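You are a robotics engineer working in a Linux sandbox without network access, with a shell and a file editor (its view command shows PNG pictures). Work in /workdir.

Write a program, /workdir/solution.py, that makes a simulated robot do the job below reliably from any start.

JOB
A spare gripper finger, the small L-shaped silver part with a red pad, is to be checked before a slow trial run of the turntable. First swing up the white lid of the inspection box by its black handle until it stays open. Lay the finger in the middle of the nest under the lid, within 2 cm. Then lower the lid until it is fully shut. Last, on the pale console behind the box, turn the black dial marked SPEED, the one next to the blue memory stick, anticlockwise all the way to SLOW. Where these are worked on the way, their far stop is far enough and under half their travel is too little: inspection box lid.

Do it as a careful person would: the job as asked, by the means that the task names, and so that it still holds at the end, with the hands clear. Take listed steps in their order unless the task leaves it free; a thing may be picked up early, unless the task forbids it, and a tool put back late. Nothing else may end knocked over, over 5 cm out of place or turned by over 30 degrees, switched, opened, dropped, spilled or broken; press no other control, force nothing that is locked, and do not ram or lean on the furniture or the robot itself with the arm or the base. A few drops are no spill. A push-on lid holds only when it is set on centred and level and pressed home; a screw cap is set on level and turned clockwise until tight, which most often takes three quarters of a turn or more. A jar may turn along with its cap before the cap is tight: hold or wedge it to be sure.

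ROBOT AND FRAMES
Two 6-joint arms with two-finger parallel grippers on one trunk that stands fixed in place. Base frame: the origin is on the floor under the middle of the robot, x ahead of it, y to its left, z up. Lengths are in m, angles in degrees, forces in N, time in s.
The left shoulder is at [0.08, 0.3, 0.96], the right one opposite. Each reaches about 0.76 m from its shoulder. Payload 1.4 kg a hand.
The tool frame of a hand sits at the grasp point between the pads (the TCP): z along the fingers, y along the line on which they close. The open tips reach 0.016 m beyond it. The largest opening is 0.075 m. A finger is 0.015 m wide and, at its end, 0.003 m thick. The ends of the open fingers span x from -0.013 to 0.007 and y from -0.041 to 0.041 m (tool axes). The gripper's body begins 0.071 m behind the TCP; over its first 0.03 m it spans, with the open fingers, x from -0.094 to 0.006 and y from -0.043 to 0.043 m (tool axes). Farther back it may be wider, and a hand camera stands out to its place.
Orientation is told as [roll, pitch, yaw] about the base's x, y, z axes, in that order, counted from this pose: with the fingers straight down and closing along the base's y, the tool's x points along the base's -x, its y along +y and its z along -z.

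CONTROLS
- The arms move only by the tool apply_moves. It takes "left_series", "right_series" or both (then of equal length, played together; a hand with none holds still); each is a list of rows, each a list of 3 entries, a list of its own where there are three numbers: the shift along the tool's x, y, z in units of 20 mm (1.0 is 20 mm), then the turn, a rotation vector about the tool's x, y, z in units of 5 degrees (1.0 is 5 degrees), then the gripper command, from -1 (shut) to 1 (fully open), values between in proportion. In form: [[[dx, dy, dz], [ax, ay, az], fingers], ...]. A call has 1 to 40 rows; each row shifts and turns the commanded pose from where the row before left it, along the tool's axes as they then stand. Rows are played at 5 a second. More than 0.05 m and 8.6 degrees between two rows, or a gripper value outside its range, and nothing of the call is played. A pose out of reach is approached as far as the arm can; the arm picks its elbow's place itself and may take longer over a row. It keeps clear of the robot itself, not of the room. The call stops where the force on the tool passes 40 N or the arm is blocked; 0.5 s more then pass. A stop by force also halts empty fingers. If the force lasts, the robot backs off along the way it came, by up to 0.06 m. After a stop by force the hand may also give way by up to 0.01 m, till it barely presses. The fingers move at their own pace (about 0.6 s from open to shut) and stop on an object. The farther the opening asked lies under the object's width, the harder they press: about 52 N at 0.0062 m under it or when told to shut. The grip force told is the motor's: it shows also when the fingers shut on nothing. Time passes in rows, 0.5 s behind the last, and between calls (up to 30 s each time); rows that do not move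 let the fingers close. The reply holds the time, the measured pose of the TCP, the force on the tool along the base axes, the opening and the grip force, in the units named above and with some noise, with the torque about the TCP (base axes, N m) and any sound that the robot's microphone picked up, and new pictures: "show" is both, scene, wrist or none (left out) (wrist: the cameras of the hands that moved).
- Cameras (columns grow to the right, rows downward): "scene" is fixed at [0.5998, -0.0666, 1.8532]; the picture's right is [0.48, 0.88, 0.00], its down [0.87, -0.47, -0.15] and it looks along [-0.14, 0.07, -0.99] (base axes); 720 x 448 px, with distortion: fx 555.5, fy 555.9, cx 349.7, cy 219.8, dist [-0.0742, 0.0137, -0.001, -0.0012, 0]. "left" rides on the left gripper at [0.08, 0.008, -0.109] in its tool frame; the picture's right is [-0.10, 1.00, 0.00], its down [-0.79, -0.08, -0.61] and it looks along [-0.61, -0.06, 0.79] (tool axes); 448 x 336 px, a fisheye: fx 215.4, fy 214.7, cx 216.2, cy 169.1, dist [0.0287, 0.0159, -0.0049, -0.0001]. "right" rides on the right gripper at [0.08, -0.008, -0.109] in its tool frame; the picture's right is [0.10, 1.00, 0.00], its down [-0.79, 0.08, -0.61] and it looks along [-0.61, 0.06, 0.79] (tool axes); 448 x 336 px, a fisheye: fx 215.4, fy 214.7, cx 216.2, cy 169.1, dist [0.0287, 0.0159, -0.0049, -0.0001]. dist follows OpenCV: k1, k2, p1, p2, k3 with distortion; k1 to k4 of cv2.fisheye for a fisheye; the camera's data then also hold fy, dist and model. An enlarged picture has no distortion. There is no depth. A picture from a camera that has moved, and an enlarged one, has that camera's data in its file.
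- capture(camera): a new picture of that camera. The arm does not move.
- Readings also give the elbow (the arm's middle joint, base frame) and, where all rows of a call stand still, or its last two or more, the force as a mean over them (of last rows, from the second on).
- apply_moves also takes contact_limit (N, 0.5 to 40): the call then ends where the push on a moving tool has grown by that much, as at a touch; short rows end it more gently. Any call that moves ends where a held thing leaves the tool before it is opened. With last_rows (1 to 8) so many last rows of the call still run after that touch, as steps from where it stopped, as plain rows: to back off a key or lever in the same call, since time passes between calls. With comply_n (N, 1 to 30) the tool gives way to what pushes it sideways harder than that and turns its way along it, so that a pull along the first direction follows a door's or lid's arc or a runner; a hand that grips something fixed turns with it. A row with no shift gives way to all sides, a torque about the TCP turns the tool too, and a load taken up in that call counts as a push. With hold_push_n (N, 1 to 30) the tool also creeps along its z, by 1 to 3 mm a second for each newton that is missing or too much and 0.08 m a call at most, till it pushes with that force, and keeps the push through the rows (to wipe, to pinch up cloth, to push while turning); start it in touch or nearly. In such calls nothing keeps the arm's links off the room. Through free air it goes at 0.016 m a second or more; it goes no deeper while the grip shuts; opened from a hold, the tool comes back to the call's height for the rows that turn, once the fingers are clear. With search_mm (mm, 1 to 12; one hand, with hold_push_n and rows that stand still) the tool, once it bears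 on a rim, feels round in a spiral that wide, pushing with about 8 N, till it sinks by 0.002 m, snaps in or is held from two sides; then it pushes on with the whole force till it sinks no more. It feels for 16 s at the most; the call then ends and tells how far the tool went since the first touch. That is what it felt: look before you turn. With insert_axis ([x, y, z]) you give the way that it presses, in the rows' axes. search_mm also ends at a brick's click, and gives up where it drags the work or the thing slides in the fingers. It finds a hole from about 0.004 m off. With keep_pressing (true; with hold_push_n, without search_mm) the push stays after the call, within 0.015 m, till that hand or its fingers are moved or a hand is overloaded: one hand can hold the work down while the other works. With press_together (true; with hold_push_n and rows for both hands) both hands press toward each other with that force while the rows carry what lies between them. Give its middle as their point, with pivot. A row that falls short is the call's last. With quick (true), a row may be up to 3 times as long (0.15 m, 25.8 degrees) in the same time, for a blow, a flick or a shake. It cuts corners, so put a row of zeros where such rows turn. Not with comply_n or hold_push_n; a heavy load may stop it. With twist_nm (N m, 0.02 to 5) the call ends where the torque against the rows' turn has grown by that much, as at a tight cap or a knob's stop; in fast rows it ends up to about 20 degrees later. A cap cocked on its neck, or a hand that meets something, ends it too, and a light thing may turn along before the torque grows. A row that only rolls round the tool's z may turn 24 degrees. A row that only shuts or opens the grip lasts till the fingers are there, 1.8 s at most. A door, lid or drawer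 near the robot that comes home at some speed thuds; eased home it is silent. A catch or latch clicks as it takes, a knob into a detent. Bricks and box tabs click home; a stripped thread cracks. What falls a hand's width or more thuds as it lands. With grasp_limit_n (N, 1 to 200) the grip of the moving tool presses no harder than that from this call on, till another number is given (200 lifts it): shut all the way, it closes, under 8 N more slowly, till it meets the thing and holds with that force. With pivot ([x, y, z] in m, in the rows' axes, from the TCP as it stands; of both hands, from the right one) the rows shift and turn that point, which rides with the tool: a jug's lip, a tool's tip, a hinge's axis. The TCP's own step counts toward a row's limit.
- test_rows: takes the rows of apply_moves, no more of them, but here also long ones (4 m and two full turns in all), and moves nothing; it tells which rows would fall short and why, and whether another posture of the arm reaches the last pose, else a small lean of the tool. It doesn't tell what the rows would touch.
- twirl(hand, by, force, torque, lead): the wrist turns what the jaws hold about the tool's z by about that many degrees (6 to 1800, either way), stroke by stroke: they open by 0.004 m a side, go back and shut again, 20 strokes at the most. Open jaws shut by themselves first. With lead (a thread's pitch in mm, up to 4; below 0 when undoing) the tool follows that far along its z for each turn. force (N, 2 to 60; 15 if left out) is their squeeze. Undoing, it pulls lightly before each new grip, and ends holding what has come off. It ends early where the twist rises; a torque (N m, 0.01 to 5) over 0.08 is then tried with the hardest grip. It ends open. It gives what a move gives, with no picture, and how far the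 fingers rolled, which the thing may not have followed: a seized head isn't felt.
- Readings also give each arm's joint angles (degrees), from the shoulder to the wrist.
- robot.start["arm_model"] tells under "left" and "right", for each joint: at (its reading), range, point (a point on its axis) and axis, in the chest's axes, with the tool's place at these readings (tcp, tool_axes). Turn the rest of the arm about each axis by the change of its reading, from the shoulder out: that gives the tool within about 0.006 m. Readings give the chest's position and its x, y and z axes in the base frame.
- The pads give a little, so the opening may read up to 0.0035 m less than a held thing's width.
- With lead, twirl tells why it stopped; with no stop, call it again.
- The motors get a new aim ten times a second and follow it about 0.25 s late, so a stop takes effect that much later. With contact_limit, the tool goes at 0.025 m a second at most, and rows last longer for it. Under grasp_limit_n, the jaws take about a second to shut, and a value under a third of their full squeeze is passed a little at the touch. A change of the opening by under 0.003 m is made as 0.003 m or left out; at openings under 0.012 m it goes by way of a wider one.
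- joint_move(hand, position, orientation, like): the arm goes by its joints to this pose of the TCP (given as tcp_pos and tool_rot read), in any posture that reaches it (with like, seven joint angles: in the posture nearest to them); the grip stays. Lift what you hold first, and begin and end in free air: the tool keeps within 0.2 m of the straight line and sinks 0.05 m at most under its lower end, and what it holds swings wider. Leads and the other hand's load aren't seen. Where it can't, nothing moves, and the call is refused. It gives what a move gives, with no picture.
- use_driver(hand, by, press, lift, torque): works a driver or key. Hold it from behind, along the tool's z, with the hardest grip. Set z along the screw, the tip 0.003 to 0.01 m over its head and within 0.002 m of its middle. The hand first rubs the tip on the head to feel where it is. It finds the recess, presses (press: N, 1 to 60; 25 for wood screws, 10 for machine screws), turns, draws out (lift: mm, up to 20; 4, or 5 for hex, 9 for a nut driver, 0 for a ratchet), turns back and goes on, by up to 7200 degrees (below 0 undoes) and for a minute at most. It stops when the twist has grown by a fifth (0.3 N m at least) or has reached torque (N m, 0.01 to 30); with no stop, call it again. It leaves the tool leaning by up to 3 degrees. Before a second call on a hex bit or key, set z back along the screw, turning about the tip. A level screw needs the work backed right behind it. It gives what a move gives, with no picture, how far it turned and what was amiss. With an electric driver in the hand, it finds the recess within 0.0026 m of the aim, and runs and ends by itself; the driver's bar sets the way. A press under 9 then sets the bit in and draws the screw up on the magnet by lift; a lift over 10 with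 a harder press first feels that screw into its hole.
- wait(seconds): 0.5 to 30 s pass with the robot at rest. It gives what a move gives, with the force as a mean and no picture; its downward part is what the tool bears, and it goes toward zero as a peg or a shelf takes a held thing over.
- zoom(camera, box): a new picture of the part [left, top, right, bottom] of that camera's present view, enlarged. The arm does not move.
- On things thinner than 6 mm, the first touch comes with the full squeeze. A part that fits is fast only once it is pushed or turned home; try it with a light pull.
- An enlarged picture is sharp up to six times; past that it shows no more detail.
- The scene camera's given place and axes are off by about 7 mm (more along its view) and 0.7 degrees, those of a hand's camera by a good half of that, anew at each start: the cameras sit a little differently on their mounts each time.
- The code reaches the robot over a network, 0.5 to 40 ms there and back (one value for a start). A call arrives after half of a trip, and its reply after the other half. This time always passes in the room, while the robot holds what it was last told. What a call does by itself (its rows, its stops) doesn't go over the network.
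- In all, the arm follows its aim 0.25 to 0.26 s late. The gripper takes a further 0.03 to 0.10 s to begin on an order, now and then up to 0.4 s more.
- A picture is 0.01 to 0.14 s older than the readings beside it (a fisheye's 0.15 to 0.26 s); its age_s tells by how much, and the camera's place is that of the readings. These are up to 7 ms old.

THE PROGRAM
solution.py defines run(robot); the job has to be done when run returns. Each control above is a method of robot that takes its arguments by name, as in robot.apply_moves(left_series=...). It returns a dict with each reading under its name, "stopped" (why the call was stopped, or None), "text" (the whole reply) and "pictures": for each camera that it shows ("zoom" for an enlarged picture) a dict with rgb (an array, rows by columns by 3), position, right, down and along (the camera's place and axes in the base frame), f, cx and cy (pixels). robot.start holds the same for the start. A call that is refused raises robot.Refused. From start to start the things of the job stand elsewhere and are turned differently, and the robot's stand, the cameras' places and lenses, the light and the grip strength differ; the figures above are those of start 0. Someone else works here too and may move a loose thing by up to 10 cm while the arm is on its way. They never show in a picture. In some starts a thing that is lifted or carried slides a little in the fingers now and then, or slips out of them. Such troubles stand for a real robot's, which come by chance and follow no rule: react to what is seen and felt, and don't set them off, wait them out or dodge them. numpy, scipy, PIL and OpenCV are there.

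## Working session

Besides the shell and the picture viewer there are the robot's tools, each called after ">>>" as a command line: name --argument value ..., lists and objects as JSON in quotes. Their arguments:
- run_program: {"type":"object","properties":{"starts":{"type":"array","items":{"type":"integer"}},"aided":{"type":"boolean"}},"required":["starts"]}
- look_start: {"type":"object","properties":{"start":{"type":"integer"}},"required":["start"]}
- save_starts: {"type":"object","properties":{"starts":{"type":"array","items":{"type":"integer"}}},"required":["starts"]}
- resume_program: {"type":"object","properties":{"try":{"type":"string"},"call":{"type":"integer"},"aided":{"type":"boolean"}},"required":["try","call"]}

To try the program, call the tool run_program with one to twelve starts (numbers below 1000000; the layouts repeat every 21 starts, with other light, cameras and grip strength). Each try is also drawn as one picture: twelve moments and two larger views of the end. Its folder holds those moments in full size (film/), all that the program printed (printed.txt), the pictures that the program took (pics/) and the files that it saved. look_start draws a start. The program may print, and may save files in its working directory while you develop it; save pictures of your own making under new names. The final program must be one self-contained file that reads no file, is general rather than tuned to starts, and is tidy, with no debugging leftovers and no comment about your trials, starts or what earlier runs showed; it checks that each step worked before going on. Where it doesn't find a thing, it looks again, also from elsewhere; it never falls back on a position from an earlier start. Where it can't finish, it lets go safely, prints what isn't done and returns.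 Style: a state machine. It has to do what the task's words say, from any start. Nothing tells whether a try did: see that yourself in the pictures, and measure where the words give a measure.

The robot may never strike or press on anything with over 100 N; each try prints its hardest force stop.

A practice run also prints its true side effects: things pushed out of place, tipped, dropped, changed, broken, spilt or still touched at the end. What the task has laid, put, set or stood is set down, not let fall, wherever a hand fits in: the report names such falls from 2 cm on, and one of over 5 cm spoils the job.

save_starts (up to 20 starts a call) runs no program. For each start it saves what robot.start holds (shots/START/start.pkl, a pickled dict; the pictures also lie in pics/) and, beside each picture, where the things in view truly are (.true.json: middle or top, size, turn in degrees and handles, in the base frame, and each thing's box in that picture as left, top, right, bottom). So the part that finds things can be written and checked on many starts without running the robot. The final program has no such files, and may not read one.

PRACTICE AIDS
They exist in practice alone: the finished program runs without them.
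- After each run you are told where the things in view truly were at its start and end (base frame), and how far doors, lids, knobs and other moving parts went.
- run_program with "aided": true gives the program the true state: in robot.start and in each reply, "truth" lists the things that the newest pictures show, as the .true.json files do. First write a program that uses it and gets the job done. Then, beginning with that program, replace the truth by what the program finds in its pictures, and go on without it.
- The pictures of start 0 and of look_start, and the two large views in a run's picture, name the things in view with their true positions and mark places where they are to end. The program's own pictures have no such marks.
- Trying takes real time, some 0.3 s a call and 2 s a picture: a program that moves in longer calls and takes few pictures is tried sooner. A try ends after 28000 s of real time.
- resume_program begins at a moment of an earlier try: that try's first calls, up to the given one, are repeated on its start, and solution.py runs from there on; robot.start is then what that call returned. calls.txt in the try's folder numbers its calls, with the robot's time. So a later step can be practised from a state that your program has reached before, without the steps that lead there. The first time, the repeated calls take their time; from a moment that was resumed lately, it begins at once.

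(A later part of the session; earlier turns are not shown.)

View /workdir/view/m0.png

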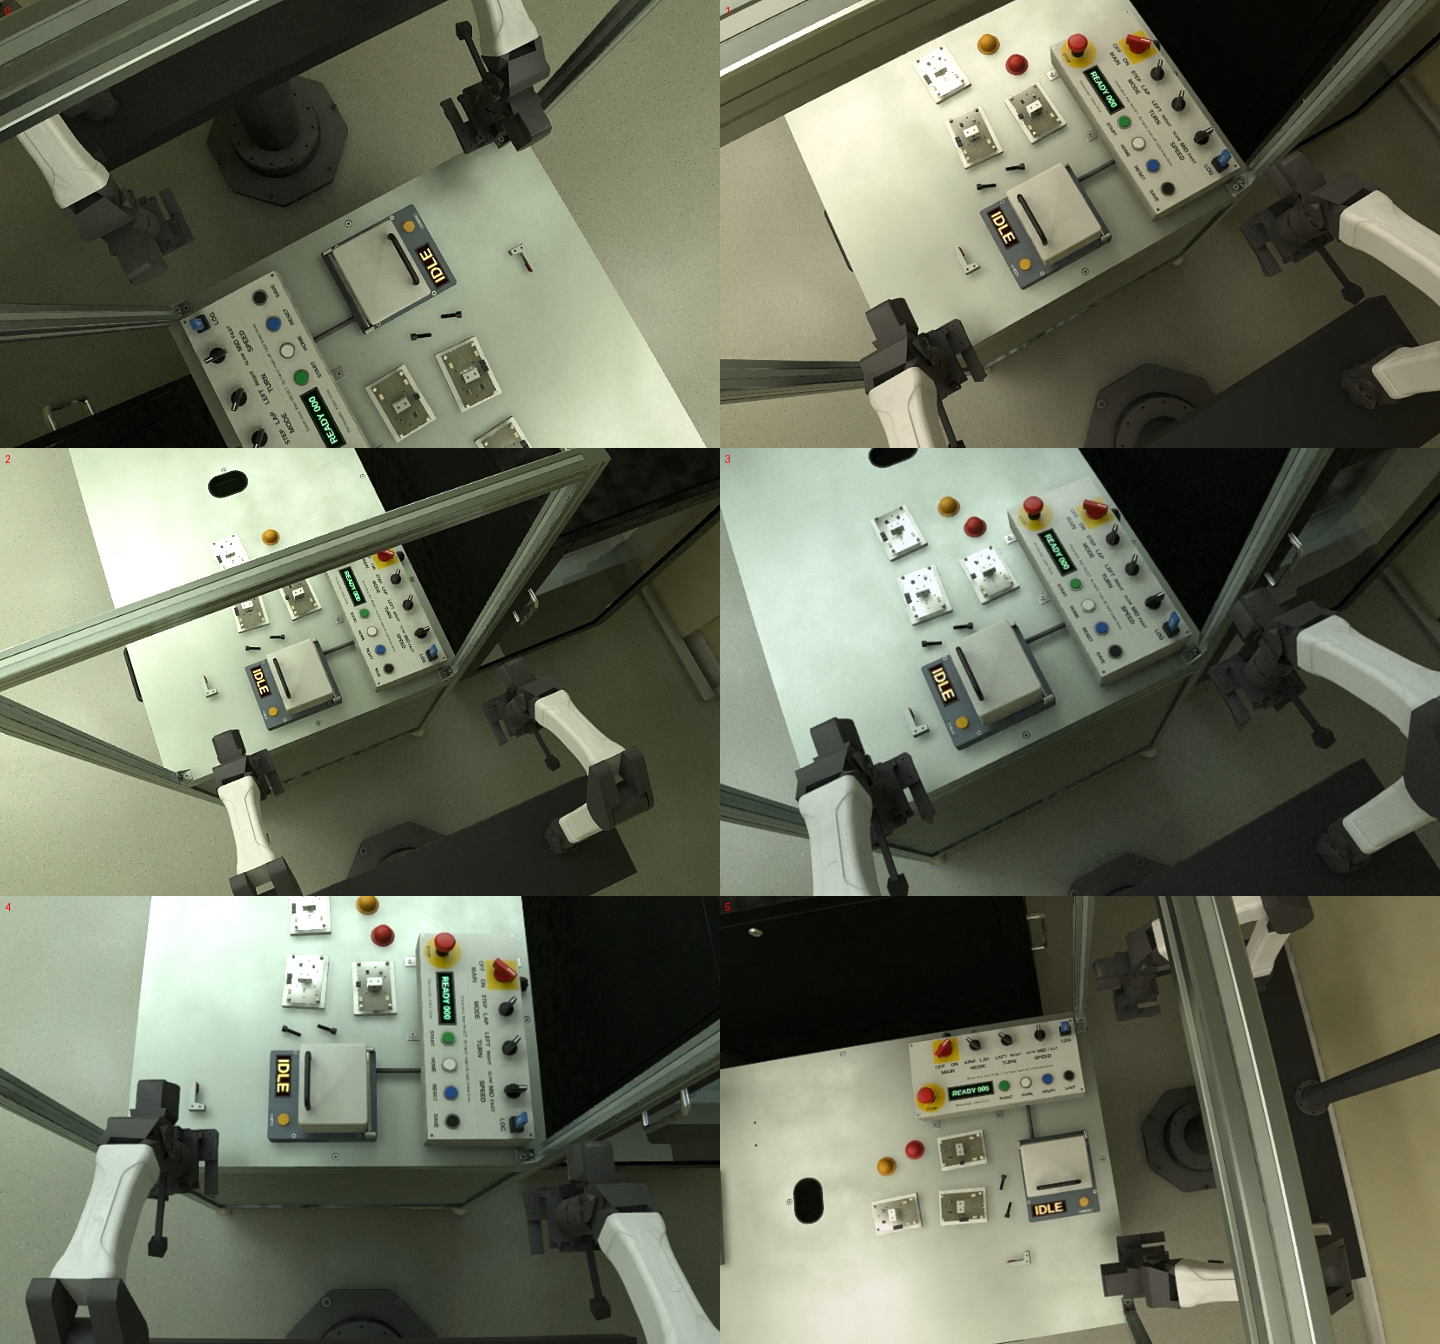

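View /workdir/view/m6.png

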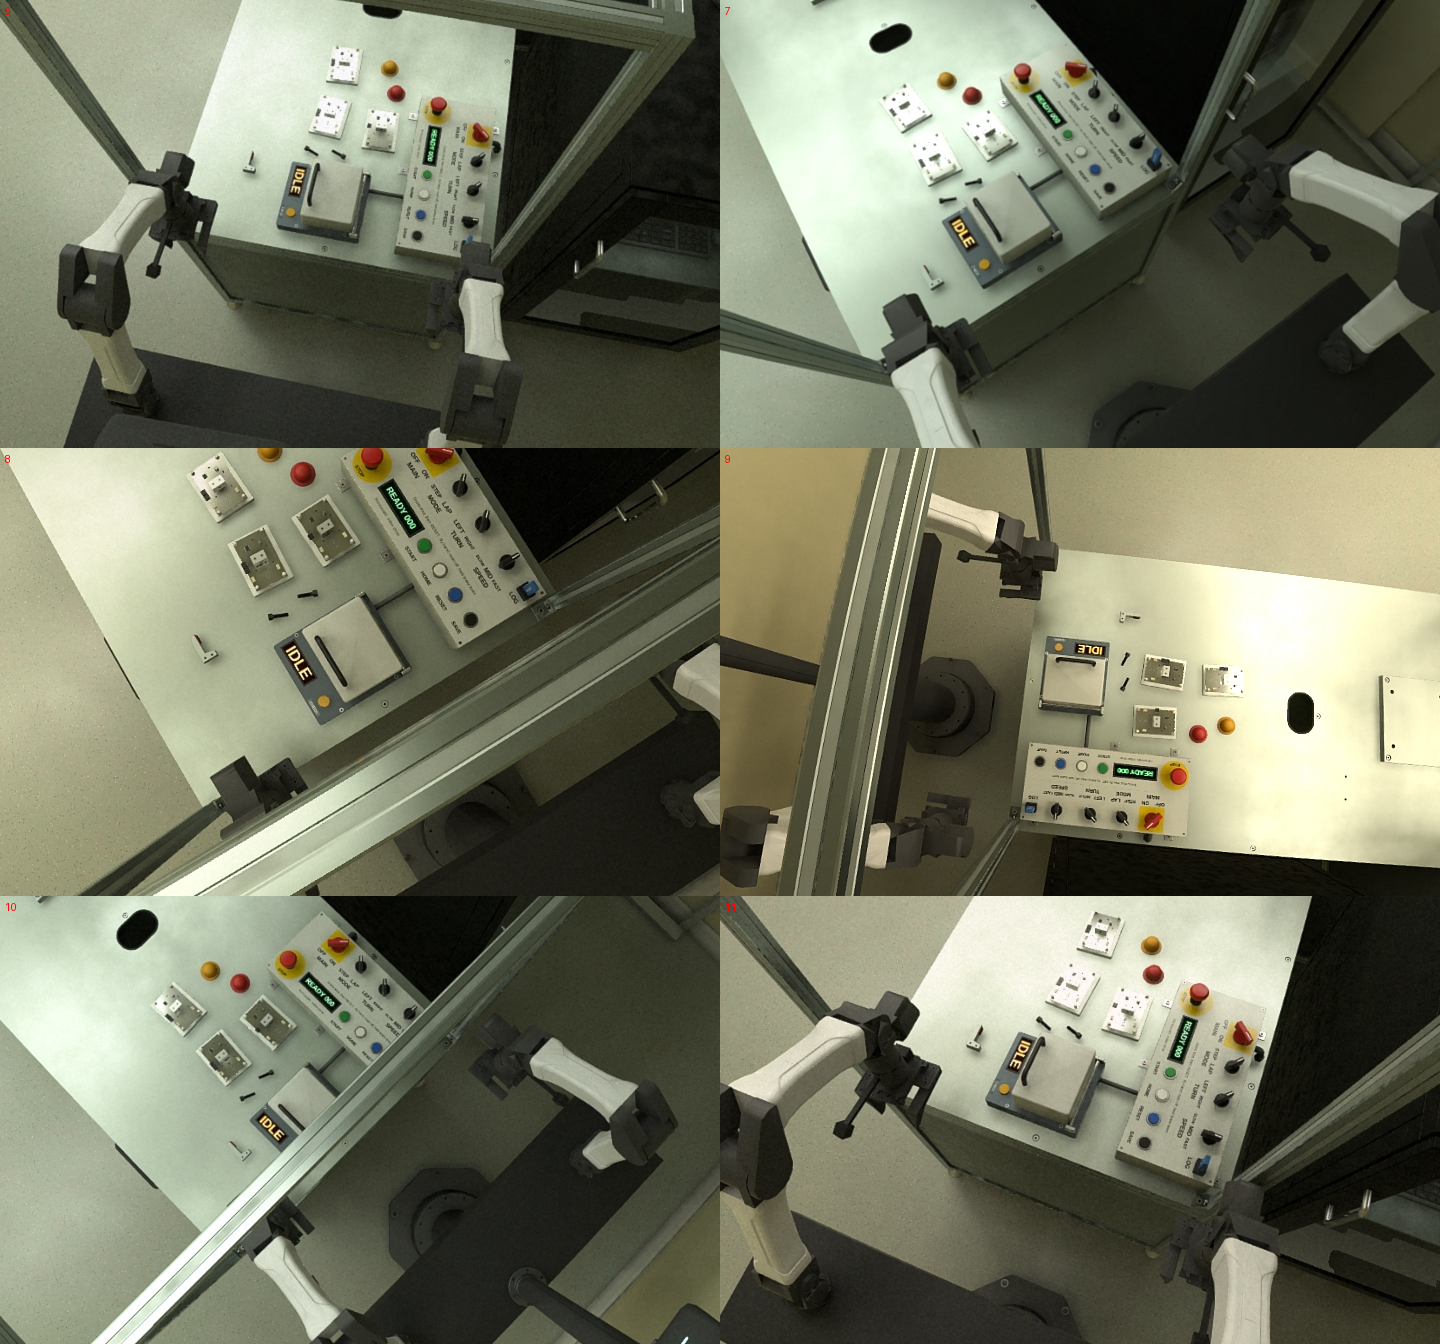

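View /workdir/view/m12.png

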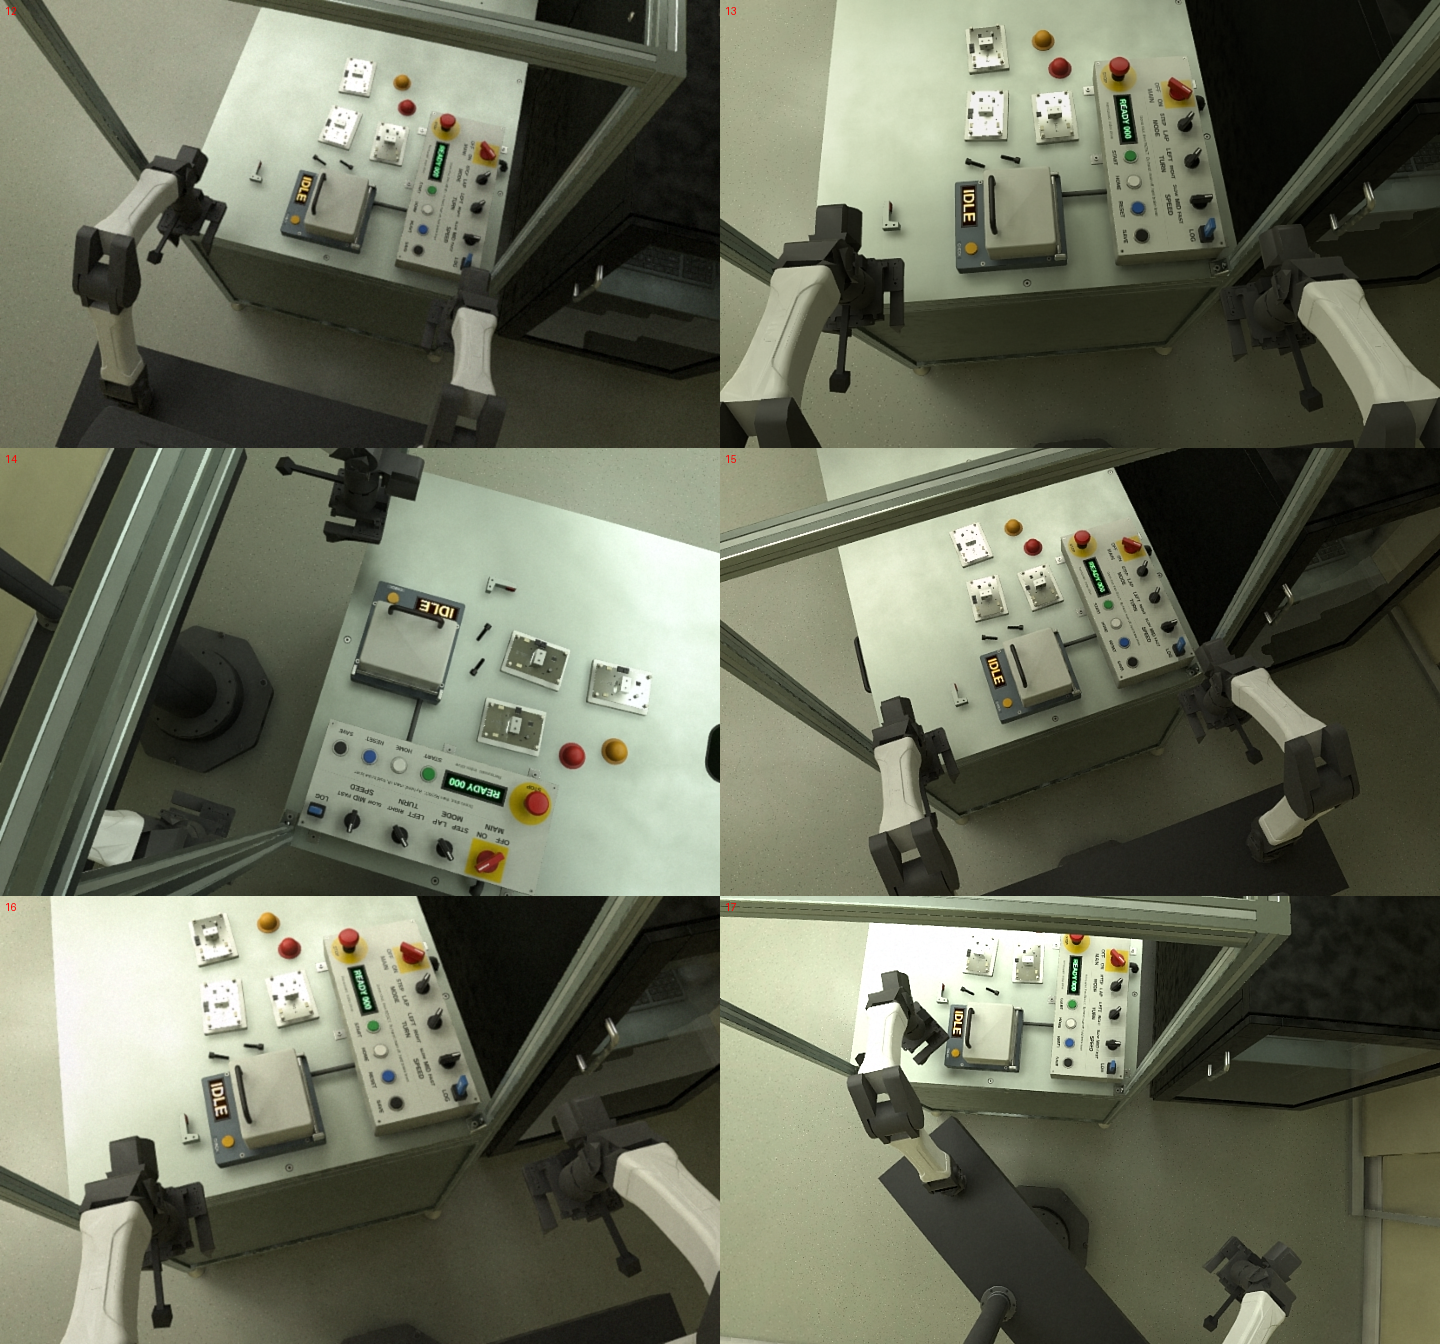

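```bash
cd /workdir; cat > solution.py <<'E'
import numpy as np, pickle
def run(robot):
    s=robot.start
    print(s.keys())
    T=s['truth']
    print(type(T))
    print(T if not isinstance(T,dict) else T.keys())
    things=T['scene'] if isinstance(T,dict) and 'scene' in T else T
    if isinstance(things,dict): things=things['things']
    out={}
    for t in things:
        if t['name'] in('inspection box lid','gripper finger','speed dial'):
            b=t['box']; cx=(b[0]+b[2])/2; cy=(b[1]+b[3])/2
            h={'inspection box lid':95,'gripper finger':38,'speed dial':60}[t['name']]
            box=[int(max(0,cx-h*1.3)),int(max(0,cy-h)),int(min(719,cx+h*1.3)),int(min(447,cy+h))]
            r=robot.zoom(camera='scene',box=box)
            p=r['pictures']['zoom']
            print(t['name'],box,{k:(v if k!='rgb' else v.shape) for k,v in p.items()}, r['text'])
            out[t['name']]=p
    pickle.dump(out,open('zooms.pkl','wb'))
E
```

```text
(no output)
```

>>> run_program --starts '[4,14]' --aided true

```text
start 4: the program crashed; ended at 0 s after 0 calls; force stops 0; side effects: none; picture: runs/004_start4/film.png
truly, at the start (base frame, m): inspection box lid middle [0.59, 0.066, 0.874], turned to -0.0 degrees (shut 0.0, open 95.0); gripper finger middle [0.592, 0.317, 0.808], turned -90.0 degrees; speed dial middle [0.582, -0.256, 0.872], turned to 50.0 degrees (shut 0.0, open 100.0); check button middle [0.54, 0.153, 0.831], slid to -0.0 (shut 0.0, open 0.003); memory stick middle [0.52, -0.256, 0.89], turned -180.0 degrees; save button middle [0.528, -0.145, 0.863], slid to -0.0 (shut 0.0, open 0.003); reset button middle [0.58, -0.145, 0.863], slid to -0.0 (shut 0.0, open 0.003); direction dial middle [0.664, -0.256, 0.872], turned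 to 0.0 degrees (shut 0.0, open 90.0); home button middle [0.632, -0.145, 0.863], slid to -0.0 (shut 0.0, open 0.003); socket screw middle [0.722, 0.145, 0.805], turned 68.0 degrees; socket screw middle [0.728, 0.078, 0.805], turned -112.0 degrees; start button middle [0.684, -0.145, 0.863], slid to -0.0 (shut 0.0, open 0.003); mode dial middle [0.741, -0.256, 0.872], turned to 0.0 degrees (shut 0.0, open 90.0)
truly, at the end (base frame, m): inspection box lid middle [0.59, 0.066, 0.874], turned to -0.0 degrees (shut 0.0, open 95.0); gripper finger middle [0.592, 0.317, 0.808], turned -90.0 degrees; speed dial middle [0.582, -0.256, 0.872], turned to 50.0 degrees (shut 0.0, open 100.0); check button middle [0.54, 0.153, 0.831], slid to -0.0 (shut 0.0, open 0.003); memory stick middle [0.52, -0.256, 0.89], turned -180.0 degrees; save button middle [0.528, -0.145, 0.863], slid to -0.0 (shut 0.0, open 0.003); reset button middle [0.58, -0.145, 0.863], slid to -0.0 (shut 0.0, open 0.003); direction dial middle [0.664, -0.256, 0.872], turned to 0.0 degrees (shut 0.0, open 90.0); home button middle [0.632, -0.145, 0.863], slid to -0.0 (shut 0.0, open 0.003); socket screw middle [0.722, 0.145, 0.805], turned 68.0 degrees; socket screw middle [0.728, 0.078, 0.805], turned -112.0 degrees; start button middle [0.684, -0.145, 0.863], slid to -0.0 (shut 0.0, open 0.003); mode dial middle [0.741, -0.256, 0.872], turned to 0.0 degrees (shut 0.0, open 90.0)
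truly, parts that move: inspection box lid turns from 0 (shut) to 95 (open) degrees: -0 at the start, -0 to -0 on the way, -0 at the end; speed dial turns from 0 (shut) to 100 (open) degrees: 50 at the start, 50 to 50 on the way, 50 at the end; check button slides from 0 (shut) to 3 (open) mm: -0 at the start, -0 to -0 on the way, -0 at the end; save button slides from 0 (shut) to 3 (open) mm: -0 at the start, -0 to -0 on the way, -0 at the end; reset button slides from 0 (shut) to 3 (open) mm: -0 at the start, -0 to -0 on the way, -0 at the end; direction dial turns from 0 (shut) to 90 (open) degrees: 0 at the start, 0 to 0 on the way, 0 at the end; home button slides from 0 (shut) to 3 (open) mm: -0 at the start, -0 to -0 on the way, -0 at the end; start button slides from 0 (shut) to 3 (open) mm: -0 at the start, -0 to -0 on the way, -0 at the end
, 95.0]}, {'name': 'gripper finger', 'centre': [0.592, 0.317, 0.808], 'size': [0.03, 0.055, 0.016], 'yaw': -90.0, 'tilt': 0, 'foot_top_z': [0.8, 0.816]}, {'name': 'speed dial', 'centre': [0.582, -0.256, 0.872], 'handles': [[0.582, -0.256, 0.879]], 'moves': 'turns', 'axis': [0.0, 0.0, -1.0], 'pivot': [0.582, -0.256, 0.861], 'now': 50.0, 'shut_open': [0.0, 100.0]}, {'name': 'check button', 'centre': [0.54, 0.153, 0.831], 'handles': [[0.54, 0.153, 0.834]], 'moves': 'slides', 'axis': [0.0, 0.0, -1.0], 'now': -0.0, 'shut_open': [0.0, 0.003]}, {'name': 'memory stick', 'centre': [0.52, -0.256, 0.89], 'size': [0.019, 0.009, 0.056], 'yaw': -180.0, 'tilt': 0, 'foot_top_z': [0.862, 0.918]}, {'name': 'save button', 'centre': [0.528, -0.145, 0.863], 'handles': [[0.528, -0.145, 0.866]], 'moves': 'slides', 'axis': [0.0, 0.0, -1.0], 'now': -0.0, 'shut_open': [0.0, 0.003]}, {'name': 'reset button', 'centre': [0.58, -0.145, 0.863], 'handles':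 [[0.58, -0.145, 0.866]], 'moves': 'slides', 'axis': [0.0, 0.0, -1.0], 'now': -0.0, 'shut_open': [0.0, 0.003]}, {'name': 'direction dial', 'centre': [0.664, -0.256, 0.872], 'handles': [[0.664, -0.256, 0.879]], 'moves': 'turns', 'axis': [0.0, 0.0, -1.0], 'pivot': [0.664, -0.256, 0.861], 'now': 0.0, 'shut_open': [0.0, 90.0]}, {'name': 'home button', 'centre': [0.632, -0.145, 0.863], 'handles': [[0.632, -0.145, 0.866]], 'moves': 'slides', 'axis': [0.0, 0.0, -1.0], 'now': -0.0, 'shut_open': [0.0, 0.003]}, {'name': 'socket screw', 'centre': [0.722, 0.145, 0.805], 'size': [0.012, 0.013, 0.038], 'yaw': 68.0, 'tilt': 94, 'foot_top_z': [0.798, 0.813]}, {'name': 'socket screw', 'centre': [0.728, 0.078, 0.805], 'size': [0.012, 0.013, 0.038], 'yaw': -112.0, 'tilt': 94, 'foot_top_z': [0.798, 0.813]}, {'name': 'start button', 'centre': [0.684, -0.145, 0.863], 'handles': [[0.684, -0.145, 0.866]], 'moves': 'slides', 'axis': [0.0, 0.0, -1.0], 'now': -0.0, 'shut_open': [0.0, 0.003]}, {'name': 'mode dial', 'centre': [0.741, -0.256, 0.872], 'handles': [[0.741, -0.256, 0.879]], 'moves': 'turns', 'axis': [0.0, 0.0, -1.0], 'pivot': [0.741, -0.256, 0.861], 'now': 0.0, 'shut_open': [0.0, 90.0]}]
Traceback (most recent call last):
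  File "solution.py", line 13, in run
    b=t['box']; cx=(b[0]+b[2])/2; cy=(b[1]+b[3])/2
      ~^^^^^^^
KeyError: 'box'

start 14: the program crashed; ended at 0 s after 0 calls; force stops 0; side effects: none; picture: runs/004_start14/film.png
truly, at the start (base frame, m): inspection box lid middle [0.59, 0.116, 0.874], turned to -0.0 degrees (shut 0.0, open 95.0); gripper finger middle [0.735, 0.292, 0.808], turned -90.0 degrees; speed dial middle [0.582, -0.206, 0.872], turned to 50.0 degrees (shut 0.0, open 100.0); check button middle [0.54, 0.203, 0.831], slid to -0.0 (shut 0.0, open 0.003); memory stick middle [0.52, -0.206, 0.89], turned -180.0 degrees; save button middle [0.528, -0.095, 0.863], slid to -0.0 (shut 0.0, open 0.003); reset button middle [0.58, -0.095, 0.863], slid to -0.0 (shut 0.0, open 0.003); socket screw middle [0.722, 0.195, 0.805], turned 68.0 degrees; direction dial middle [0.664, -0.206, 0.872], turned to 0.0 degrees (shut 0.0, open 90.0); socket screw middle [0.728, 0.128, 0.805], turned -112.0 degrees; home button middle [0.632, -0.095, 0.863], slid to -0.0 (shut 0.0, open 0.003); start button middle [0.684, -0.095, 0.863], slid to -0.0 (shut 0.0, open 0.003); mode dial middle [0.741, -0.206, 0.872], turned to 0.0 degrees (shut 0.0, open 90.0)
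truly, at the end (base frame, m): inspection box lid middle [0.59, 0.116, 0.874], turned to -0.0 degrees (shut 0.0, open 95.0); gripper finger middle [0.735, 0.292, 0.808], turned -90.0 degrees; speed dial middle [0.582, -0.206, 0.872], turned to 50.0 degrees (shut 0.0, open 100.0); check button middle [0.54, 0.203, 0.831], slid to -0.0 (shut 0.0, open 0.003); memory stick middle [0.52, -0.206, 0.89], turned -180.0 degrees; save button middle [0.528, -0.095, 0.863], slid to -0.0 (shut 0.0, open 0.003); reset button middle [0.58, -0.095, 0.863], slid to -0.0 (shut 0.0, open 0.003); socket screw middle [0.722, 0.195, 0.805], turned 68.0 degrees; direction dial middle [0.664, -0.206, 0.872], turned to 0.0 degrees (shut 0.0, open 90.0); socket screw middle [0.728, 0.128, 0.805], turned -112.0 degrees; home button middle [0.632, -0.095, 0.863], slid to -0.0 (shut 0.0, open 0.003); start button middle [0.684, -0.095, 0.863], slid to -0.0 (shut 0.0, open 0.003); mode dial middle [0.741, -0.206, 0.872], turned to 0.0 degrees (shut 0.0, open 90.0)
truly, parts that move: inspection box lid turns from 0 (shut) to 95 (open) degrees: -0 at the start, -0 to -0 on the way, -0 at the end; speed dial turns from 0 (shut) to 100 (open) degrees: 50 at the start, 50 to 50 on the way, 50 at the end; check button slides from 0 (shut) to 3 (open) mm: -0 at the start, -0 to -0 on the way, -0 at the end; save button slides from 0 (shut) to 3 (open) mm: -0 at the start, -0 to -0 on the way, -0 at the end; reset button slides from 0 (shut) to 3 (open) mm: -0 at the start, -0 to -0 on the way, -0 at the end; direction dial turns from 0 (shut) to 90 (open) degrees: 0 at the start, 0 to 0 on the way, 0 at the end; home button slides from 0 (shut) to 3 (open) mm: -0 at the start, -0 to -0 on the way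, -0 at the end; start button slides from 0 (shut) to 3 (open) mm: -0 at the start, -0 to -0 on the way, -0 at the end
, 95.0]}, {'name': 'gripper finger', 'centre': [0.735, 0.292, 0.808], 'size': [0.03, 0.055, 0.016], 'yaw': -90.0, 'tilt': 0, 'foot_top_z': [0.8, 0.816]}, {'name': 'speed dial', 'centre': [0.582, -0.206, 0.872], 'handles': [[0.582, -0.206, 0.879]], 'moves': 'turns', 'axis': [0.0, 0.0, -1.0], 'pivot': [0.582, -0.206, 0.861], 'now': 50.0, 'shut_open': [0.0, 100.0]}, {'name': 'check button', 'centre': [0.54, 0.203, 0.831], 'handles': [[0.54, 0.203, 0.834]], 'moves': 'slides', 'axis': [0.0, 0.0, -1.0], 'now': -0.0, 'shut_open': [0.0, 0.003]}, {'name': 'memory stick', 'centre': [0.52, -0.206, 0.89], 'size': [0.019, 0.009, 0.056], 'yaw': -180.0, 'tilt': 0, 'foot_top_z': [0.862, 0.918]}, {'name': 'save button', 'centre': [0.528, -0.095, 0.863], 'handles': [[0.528, -0.095, 0.866]], 'moves': 'slides', 'axis': [0.0, 0.0, -1.0], 'now': -0.0, 'shut_open': [0.0, 0.003]}, {'name': 'reset button', 'centre': [0.58, -0.095, 0.863], 'handles': [[0.58, -0.095, 0.866]], 'moves': 'slides', 'axis': [0.0, 0.0, -1.0], 'now': -0.0, 'shut_open': [0.0, 0.003]}, {'name': 'socket screw', 'centre': [0.722, 0.195, 0.805], 'size': [0.012, 0.013, 0.038], 'yaw': 68.0, 'tilt': 94, 'foot_top_z': [0.798, 0.813]}, {'name': 'direction dial', 'centre': [0.664, -0.206, 0.872], 'handles': [[0.664, -0.206, 0.879]], 'moves': 'turns', 'axis': [0.0, 0.0, -1.0], 'pivot': [0.664, -0.206, 0.861], 'now': 0.0, 'shut_open': [0.0, 90.0]}, {'name': 'socket screw', 'centre': [0.728, 0.128, 0.805], 'size': [0.012, 0.013, 0.038], 'yaw': -112.0, 'tilt': 94, 'foot_top_z': [0.798, 0.813]}, {'name': 'home button', 'centre': [0.632, -0.095, 0.863], 'handles': [[0.632, -0.095, 0.866]], 'moves': 'slides', 'axis': [0.0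, 0.0, -1.0], 'now': -0.0, 'shut_open': [0.0, 0.003]}, {'name': 'start button', 'centre': [0.684, -0.095, 0.863], 'handles': [[0.684, -0.095, 0.866]], 'moves': 'slides', 'axis': [0.0, 0.0, -1.0], 'now': -0.0, 'shut_open': [0.0, 0.003]}, {'name': 'mode dial', 'centre': [0.741, -0.206, 0.872], 'handles': [[0.741, -0.206, 0.879]], 'moves': 'turns', 'axis': [0.0, 0.0, -1.0], 'pivot': [0.741, -0.206, 0.861], 'now': 0.0, 'shut_open': [0.0, 90.0]}]
Traceback (most recent call last):
  File "solution.py", line 13, in run
    b=t['box']; cx=(b[0]+b[2])/2; cy=(b[1]+b[3])/2
      ~^^^^^^^
KeyError: 'box'
```

```bash
cd /workdir; cat > solution.py <<'E'
import numpy as np, pickle
def proj(p,X):
    d=np.array(X)-p['position']; x=d@p['right']/(d@p['along']); y=d@p['down']/(d@p['along'])
    r2=x*x+y*y; k=1+p['dist'][0]*r2+p['dist'][1]*r2*r2
    return p['f']*x*k+p['cx'],p['fy']*y*k+p['cy']
def run(robot):
    s=robot.start
    things=s['truth']
    out={}
    for t in things:
        if t['name'] in('inspection box lid','gripper finger','speed dial'):
            cx,cy=proj(s['pictures']['scene'],t['centre'])
            h={'inspection box lid':85,'gripper finger':38,'speed dial':55}[t['name']]
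            box=[int(max(0,cx-h*1.3)),int(max(0,cy-h)),int(min(719,cx+h*1.3)),int(min(447,cy+h))]
            r=robot.zoom(camera='scene',box=box)
            p=r['pictures']['zoom']
            out[t['name']]=p
    print(box,{k:(v if k!='rgb' else v.shape) for k,v in p.items()}, r['text'], list(r))
    pickle.dump(out,open('zooms.pkl','wb'))
E
```

```text
(no output)
```

>>> run_program --starts '[4]' --aided true

```text
start 4: the program ran to its end; ended at 0 s after 3 calls; force stops 0; side effects: none; picture: runs/005_start4/film.png
truly, at the start (base frame, m): inspection box lid middle [0.59, 0.066, 0.874], turned to -0.0 degrees (shut 0.0, open 95.0); gripper finger middle [0.592, 0.317, 0.808], turned -90.0 degrees; speed dial middle [0.582, -0.256, 0.872], turned to 50.0 degrees (shut 0.0, open 100.0); check button middle [0.54, 0.153, 0.831], slid to -0.0 (shut 0.0, open 0.003); memory stick middle [0.52, -0.256, 0.89], turned -180.0 degrees; save button middle [0.528, -0.145, 0.863], slid to -0.0 (shut 0.0, open 0.003); reset button middle [0.58, -0.145, 0.863], slid to -0.0 (shut 0.0, open 0.003); direction dial middle [0.664, -0.256, 0.872], turned to 0.0 degrees (shut 0.0, open 90.0); home button middle [0.632, -0.145, 0.863], slid to -0.0 (shut 0.0, open 0.003); socket screw middle [0.722, 0.145, 0.805], turned 68.0 degrees; socket screw middle [0.728, 0.078, 0.805], turned -112.0 degrees; start button middle [0.684, -0.145, 0.863], slid to -0.0 (shut 0.0, open 0.003); mode dial middle [0.741, -0.256, 0.872], turned to 0.0 degrees (shut 0.0, open 90.0)
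truly, at the end (base frame, m): inspection box lid middle [0.59, 0.066, 0.874], turned to -0.0 degrees (shut 0.0, open 95.0); gripper finger middle [0.592, 0.317, 0.808], turned -90.0 degrees; speed dial middle [0.582, -0.256, 0.872], turned to 50.0 degrees (shut 0.0, open 100.0); check button middle [0.54, 0.153, 0.831], slid to -0.0 (shut 0.0, open 0.003); memory stick middle [0.52, -0.256, 0.89], turned -180.0 degrees; save button middle [0.528, -0.145, 0.863], slid to -0.0 (shut 0.0, open 0.003); reset button middle [0.58, -0.145, 0.863], slid to -0.0 (shut 0.0, open 0.003); direction dial middle [0.664, -0.256, 0.872], turned to 0.0 degrees (shut 0.0, open 90.0); home button middle [0.632, -0.145, 0.863], slid to -0.0 (shut 0.0, open 0.003); socket screw middle [0.722, 0.145, 0.805], turned 68.0 degrees; socket screw middle [0.728, 0.078, 0.805], turned -112.0 degrees; start button middle [0.684, -0.145, 0.863], slid to -0.0 (shut 0.0, open 0.003); mode dial middle [0.741, -0.256, 0.872], turned to 0.0 degrees (shut 0.0, open 90.0)
truly, parts that move: inspection box lid turns from 0 (shut) to 95 (open) degrees: -0 at the start, -0 to -0 on the way, -0 at the end; speed dial turns from 0 (shut) to 100 (open) degrees: 50 at the start, 50 to 50 on the way, 50 at the end; check button slides from 0 (shut) to 3 (open) mm: -0 at the start, -0 to -0 on the way, -0 at the end; save button slides from 0 (shut) to 3 (open) mm: -0 at the start, -0 to -0 on the way, -0 at the end; reset button slides from 0 (shut) to 3 (open) mm: -0 at the start, -0 to -0 on the way, -0 at the end; direction dial turns from 0 (shut) to 90 (open) degrees: 0 at the start, 0 to 0 on the way, 0 at the end; home button slides from 0 (shut) to 3 (open) mm: -0 at the start, -0 to -0 on the way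, -0 at the end; start button slides from 0 (shut) to 3 (open) mm: -0 at the start, -0 to -0 on the way, -0 at the end
[442, 140, 585, 250] {'position': array([0.2779, 0.0331, 1.83  ]), 'right': array([-0.0068, -1.    ,  0.    ]), 'down': array([-0.9647,  0.0065, -0.2633]), 'along': array([ 0.2633, -0.0018, -0.9647]), 'f': 2333.3, 'cx': -309.2, 'cy': 326.1, 'age_s': 0.042, 'rgb': (450, 720, 3)} 4.04 times; it has an f, cx and cy of its own ['stopped', 'text', '4.04 times; it has an f, cx and cy of its own', 'truth', 'pictures']
```

```bash
cd /workdir; ls -R runs/005_start4; cat runs/005_start4/calls.txt; python3 - <<'E'
from PIL import Image
import glob
fs=sorted(glob.glob('/workdir/runs/005_start4/pics/*zoom*.png'))
ims=[Image.open(f) for f in fs]; print([i.size for i in ims])
W=Image.new('RGB',(1440,900))
for i,im in enumerate(ims): W.paste(im,((i%2)*720,(i//2)*450))
W.save('/workdir/view/a.png')
E
```

```text
runs/005_start4:
calls.txt
film
film.png
pics
printed.txt
solution.py
zooms.pkl

runs/005_start4/film:
00_0s.png
01_0s.png
02_0s.png
03_0s.png
04_0s.png
05_0s.png
06_0s.png
07_0s.png
08_0s.png
09_0s.png
10_0s.png
11_0s.png

runs/005_start4/pics:
000_left.json
000_left.png
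000_right.json
000_right.png
000_scene.json
000_scene.png
001_zoom.json
001_zoom.png
002_zoom.json
002_zoom.png
003_zoom.json
003_zoom.png
1 0.1 s zoom
2 0.1 s zoom
3 0.1 s zoom
[(720, 450), (720, 450), (720, 450)]
```

View /workdir/view/a.png

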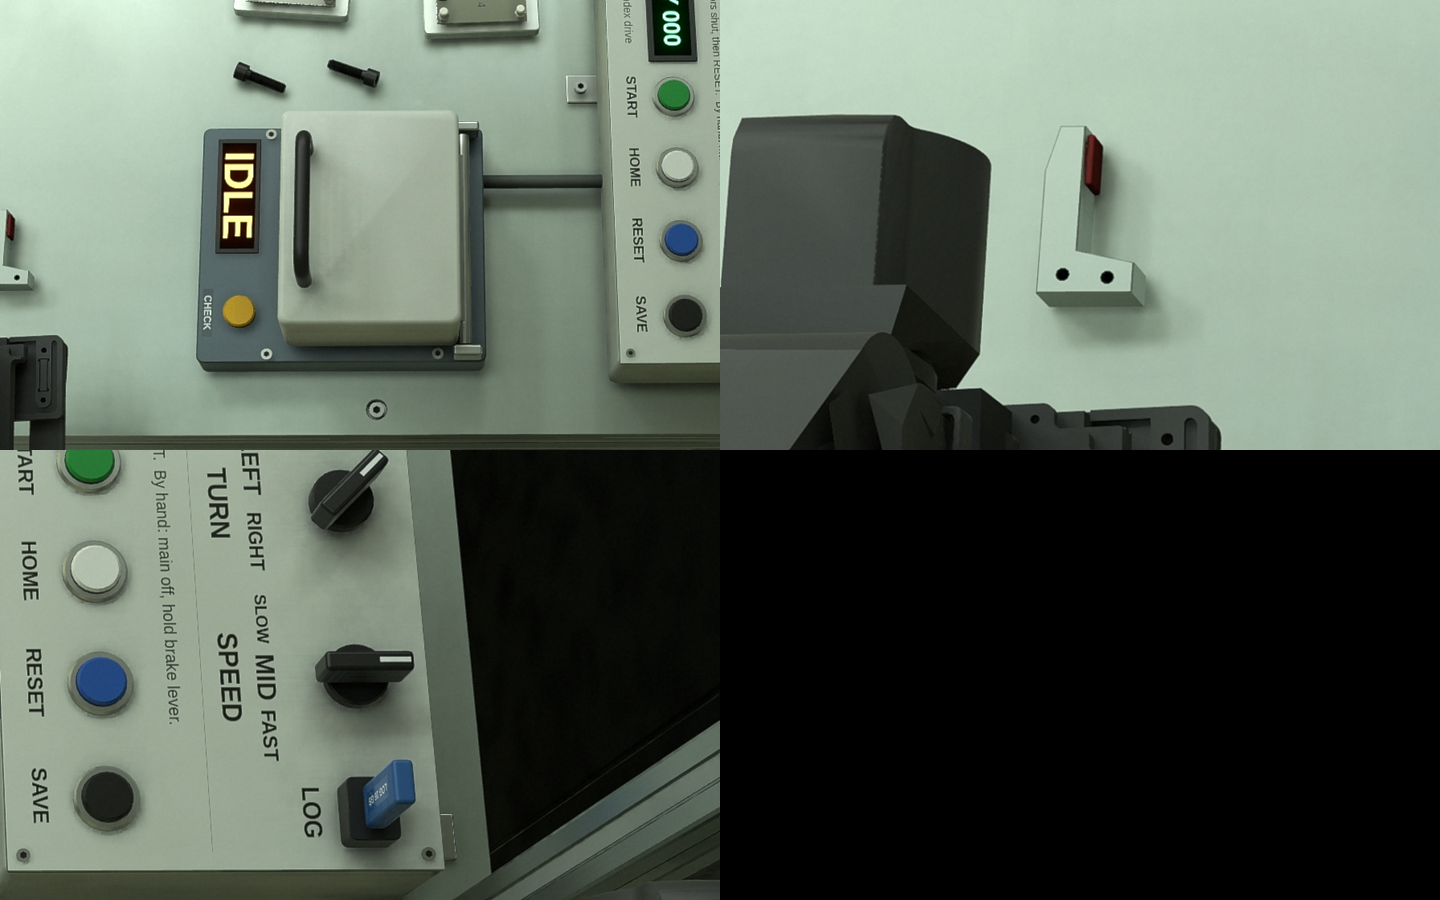

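View /workdir/runs/005_start4/film.png

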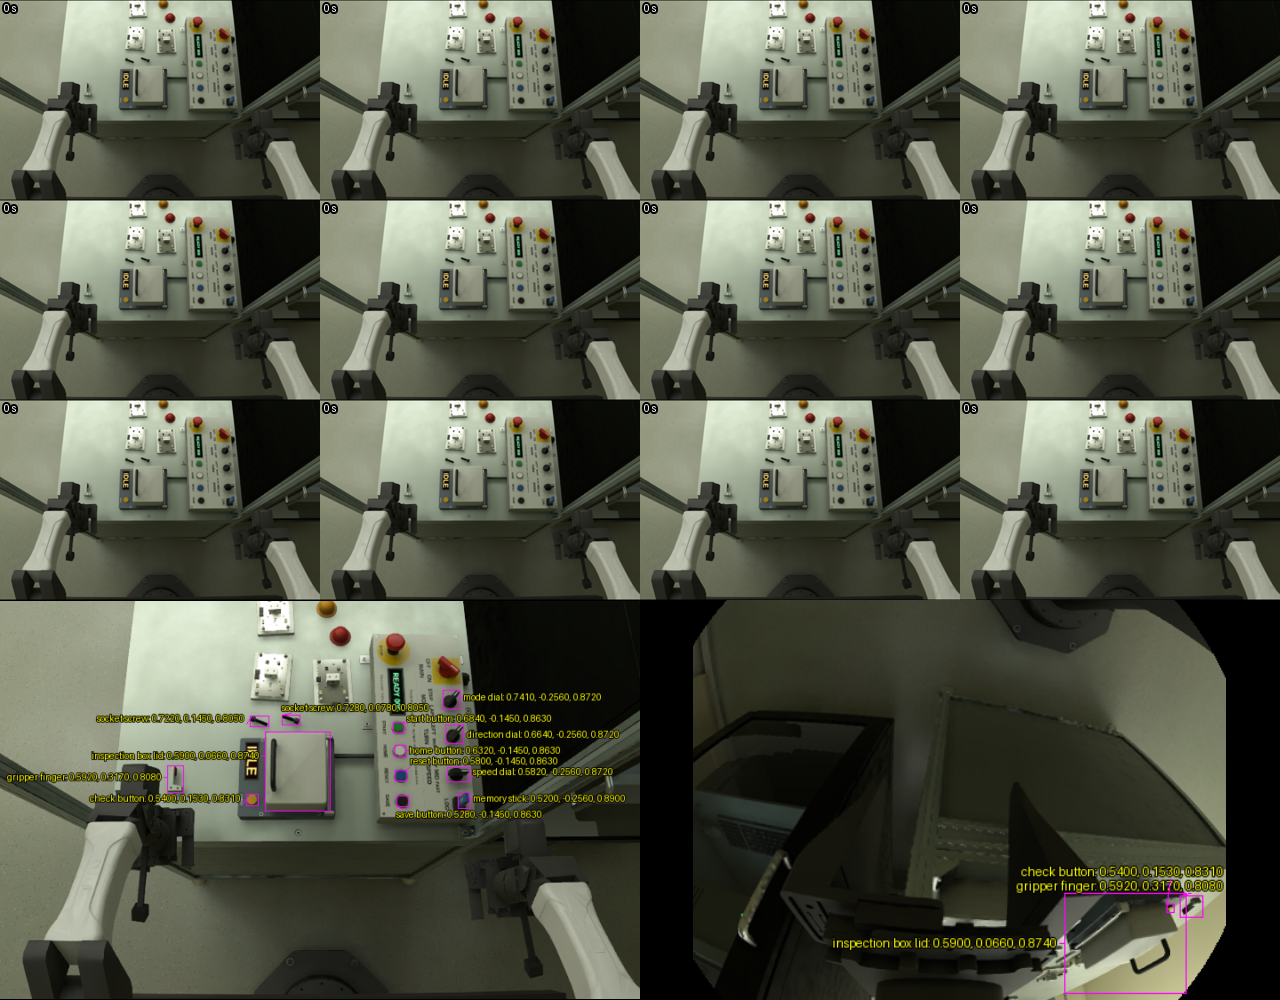

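```bash
cd /workdir; cat > tools/lib.py <<'E'
import pickle,json,numpy as np,cv2
from scipy.spatial.transform import Rotation as Rot
from scipy.optimize import least_squares
def load(s):
    d=pickle.load(open(f'/workdir/shots/{s}/start.pkl','rb'))
    T=json.load(open(f'/workdir/shots/{s}/pics/000_scene.true.json'))['things']
    return d,T
def camR(p): 
    R=np.array([p['right'],p['down'],p['along']],float).T
    u,_,v=np.linalg.svd(R); return u@v
def project(p,R,t,X):
    d=(np.atleast_2d(X)-t)@R
    m=p.get('model')
    if m=='fisheye':
        r=np.hypot(d[:,0],d[:,1])+1e-12; th=np.arctan2(r,d[:,2]); k=p['dist']
        td=th*(1+k[0]*th**2+k[1]*th**4+k[2]*th**6+k[3]*th**8)
        x=d[:,0]/r*td;y=d[:,1]/r*td
    else:
        x=d[:,0]/d[:,2];y=d[:,1]/d[:,2]
        if m=='radial':
            k=p['dist'];r2=x*x+y*y;g=1+k[0]*r2+k[1]*r2*r2+k[4]*r2**3
            x,y=x*g+2*k[2]*x*y+k[3]*(r2+2*x*x),y*g+k[2]*(r2+2*y*y)+2*k[3]*x*y
    return np.c_[p['f']*x+p['cx'],p.get('fy',p['f'])*y+p['cy']]
def rays(p,R,uv):
    uv=np.atleast_2d(np.array(uv,float));K=np.array([[p['f'],0,p['cx']],[0,p.get('fy',p['f']),p['cy']],[0,0,1]])
    m=p.get('model')
    if m=='fisheye': n=cv2.fisheye.undistortPoints(uv[None],K,np.array(p['dist'],float))[0]
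    elif m=='radial': n=cv2.undistortPoints(uv[None],K,np.array(p['dist'],float))[:,0]
    else: n=np.c_[(uv[:,0]-p['cx'])/p['f'],(uv[:,1]-p['cy'])/p['f']]
    d=np.c_[n,np.ones(len(n))]@R.T
    return d/np.linalg.norm(d,axis=1)[:,None]
def cell(T):
    l=[t for t in T if t['name']=='inspection box lid'][0]
    yaw=np.round(np.degrees(np.arctan2(l['axis'][1],l['axis'][0])))
    Rz=Rot.from_euler('z',yaw,degrees=True).as_matrix()
    return Rz,np.array([l['centre'][0],l['centre'][1],0])
def calib(s):
    d,T=load(s);p=d['pictures']['scene'];R=camR(p);t=p['position']
    X=[];U=[]
    for th in T:
        b=th['box']
        if th['name'].endswith('button') or th['name']=='gripper finger':
            X.append(th['centre']);U.append([(b[0]+b[2])/2,(b[1]+b[3])/2])
    X=np.array(X);U=np.array(U)
    def f(x):
        return np.r_[(project(p,Rot.from_rotvec(x[:3]).as_matrix()@R,t+x[3:],X)-U).ravel()/0.5,x[:3]/0.008,x[3:]/0.006]
    r=least_squares(f,np.zeros(6),loss='soft_l1');x=r.x
    R=Rot.from_rotvec(x[:3]).as_matrix()@R;t=t+x[3:]
    Rz,o=cell(T)
    return p,Rz.T@R,Rz.T@(t-o),x,np.abs(r.fun[:-6]).mean()*.5
def ortho(p,R,t,z,x0,x1,y0,y1,res):
    xs=np.arange(x1,x0,-res);ys=np.arange(y1,y0,-res)
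    X=np.stack(np.broadcast_arrays(xs[:,None],ys[None,:],z),-1).reshape(-1,3)
    uv=project(p,R,t,X).astype(np.float32).reshape(len(xs),len(ys),2)
    return cv2.remap(p['rgb'],uv[...,0],uv[...,1],cv2.INTER_CUBIC)
E
cat > tools/t1.py <<'E'
import sys;sys.path.insert(0,'/workdir/tools')
from lib import *
from PIL import Image,ImageDraw
for s in range(0,40,4):
    p,R,t,x,e=calib(s);print(s,np.degrees(x[:3]).round(2),(x[3:]*1000).round(1),round(e,2))
W=[]
for s in (4,9,14,17):
    p,R,t,x,e=calib(s)
    im=Image.fromarray(ortho(p,R,t,0.8,-0.25,0.45,-0.5,0.5,0.00135));dr=ImageDraw.Draw(im)
    for X in np.arange(-0.2,0.45,0.1):
        dr.line([(0,(0.45-X)/.00135),(2000,(0.45-X)/.00135)],fill=(255,0,0));dr.text((2,(0.45-X)/.00135),f'{X:.1f}',fill='yellow')
    for Y in np.arange(-0.4,0.5,0.1):
        dr.line([((0.5-Y)/.00135,0),((0.5-Y)/.00135,2000)],fill=(255,0,0));dr.text(((0.5-Y)/.00135,2),f'{Y:.1f}',fill='yellow')
    W.append(np.array(im))
Image.fromarray(np.vstack([np.hstack(W[:2]),np.hstack(W[2:])])).save('/workdir/view/a.png')
E
python3 tools/t1.py
```

```text
0 [ 0.21 -0.81 -0.1 ] [ 3.7  0.1 -1.5] 0.42
4 [-0.03  0.11  0.17] [-2.5  2.   1.9] 0.23
8 [ 0.75 -0.22 -0.63] [ 1.8  2.8 -1.4] 0.38
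12 [ 0.14 -0.88 -0.68] [0.5 0.8 2.3] 0.31
16 [ 0.18  0.26 -0.48] [-1.4  0.  -5.5] 0.19
20 [-0.77  0.03  0.52] [  6.   -0.1 -21.4] 0.26
24 [-0.32  0.31  0.11] [-0.9 -1.9 -1.6] 0.12
28 [ 0.24 -0.24 -0.65] [-0.6  0.7  5.4] 0.2
32 [ 0.28  0.28 -0.09] [ -1.1   2.3 -13.5] 0.23
36 [ 0.14 -0.09 -0.26] [ 2.6 -1.5 -6.2] 0.29
```

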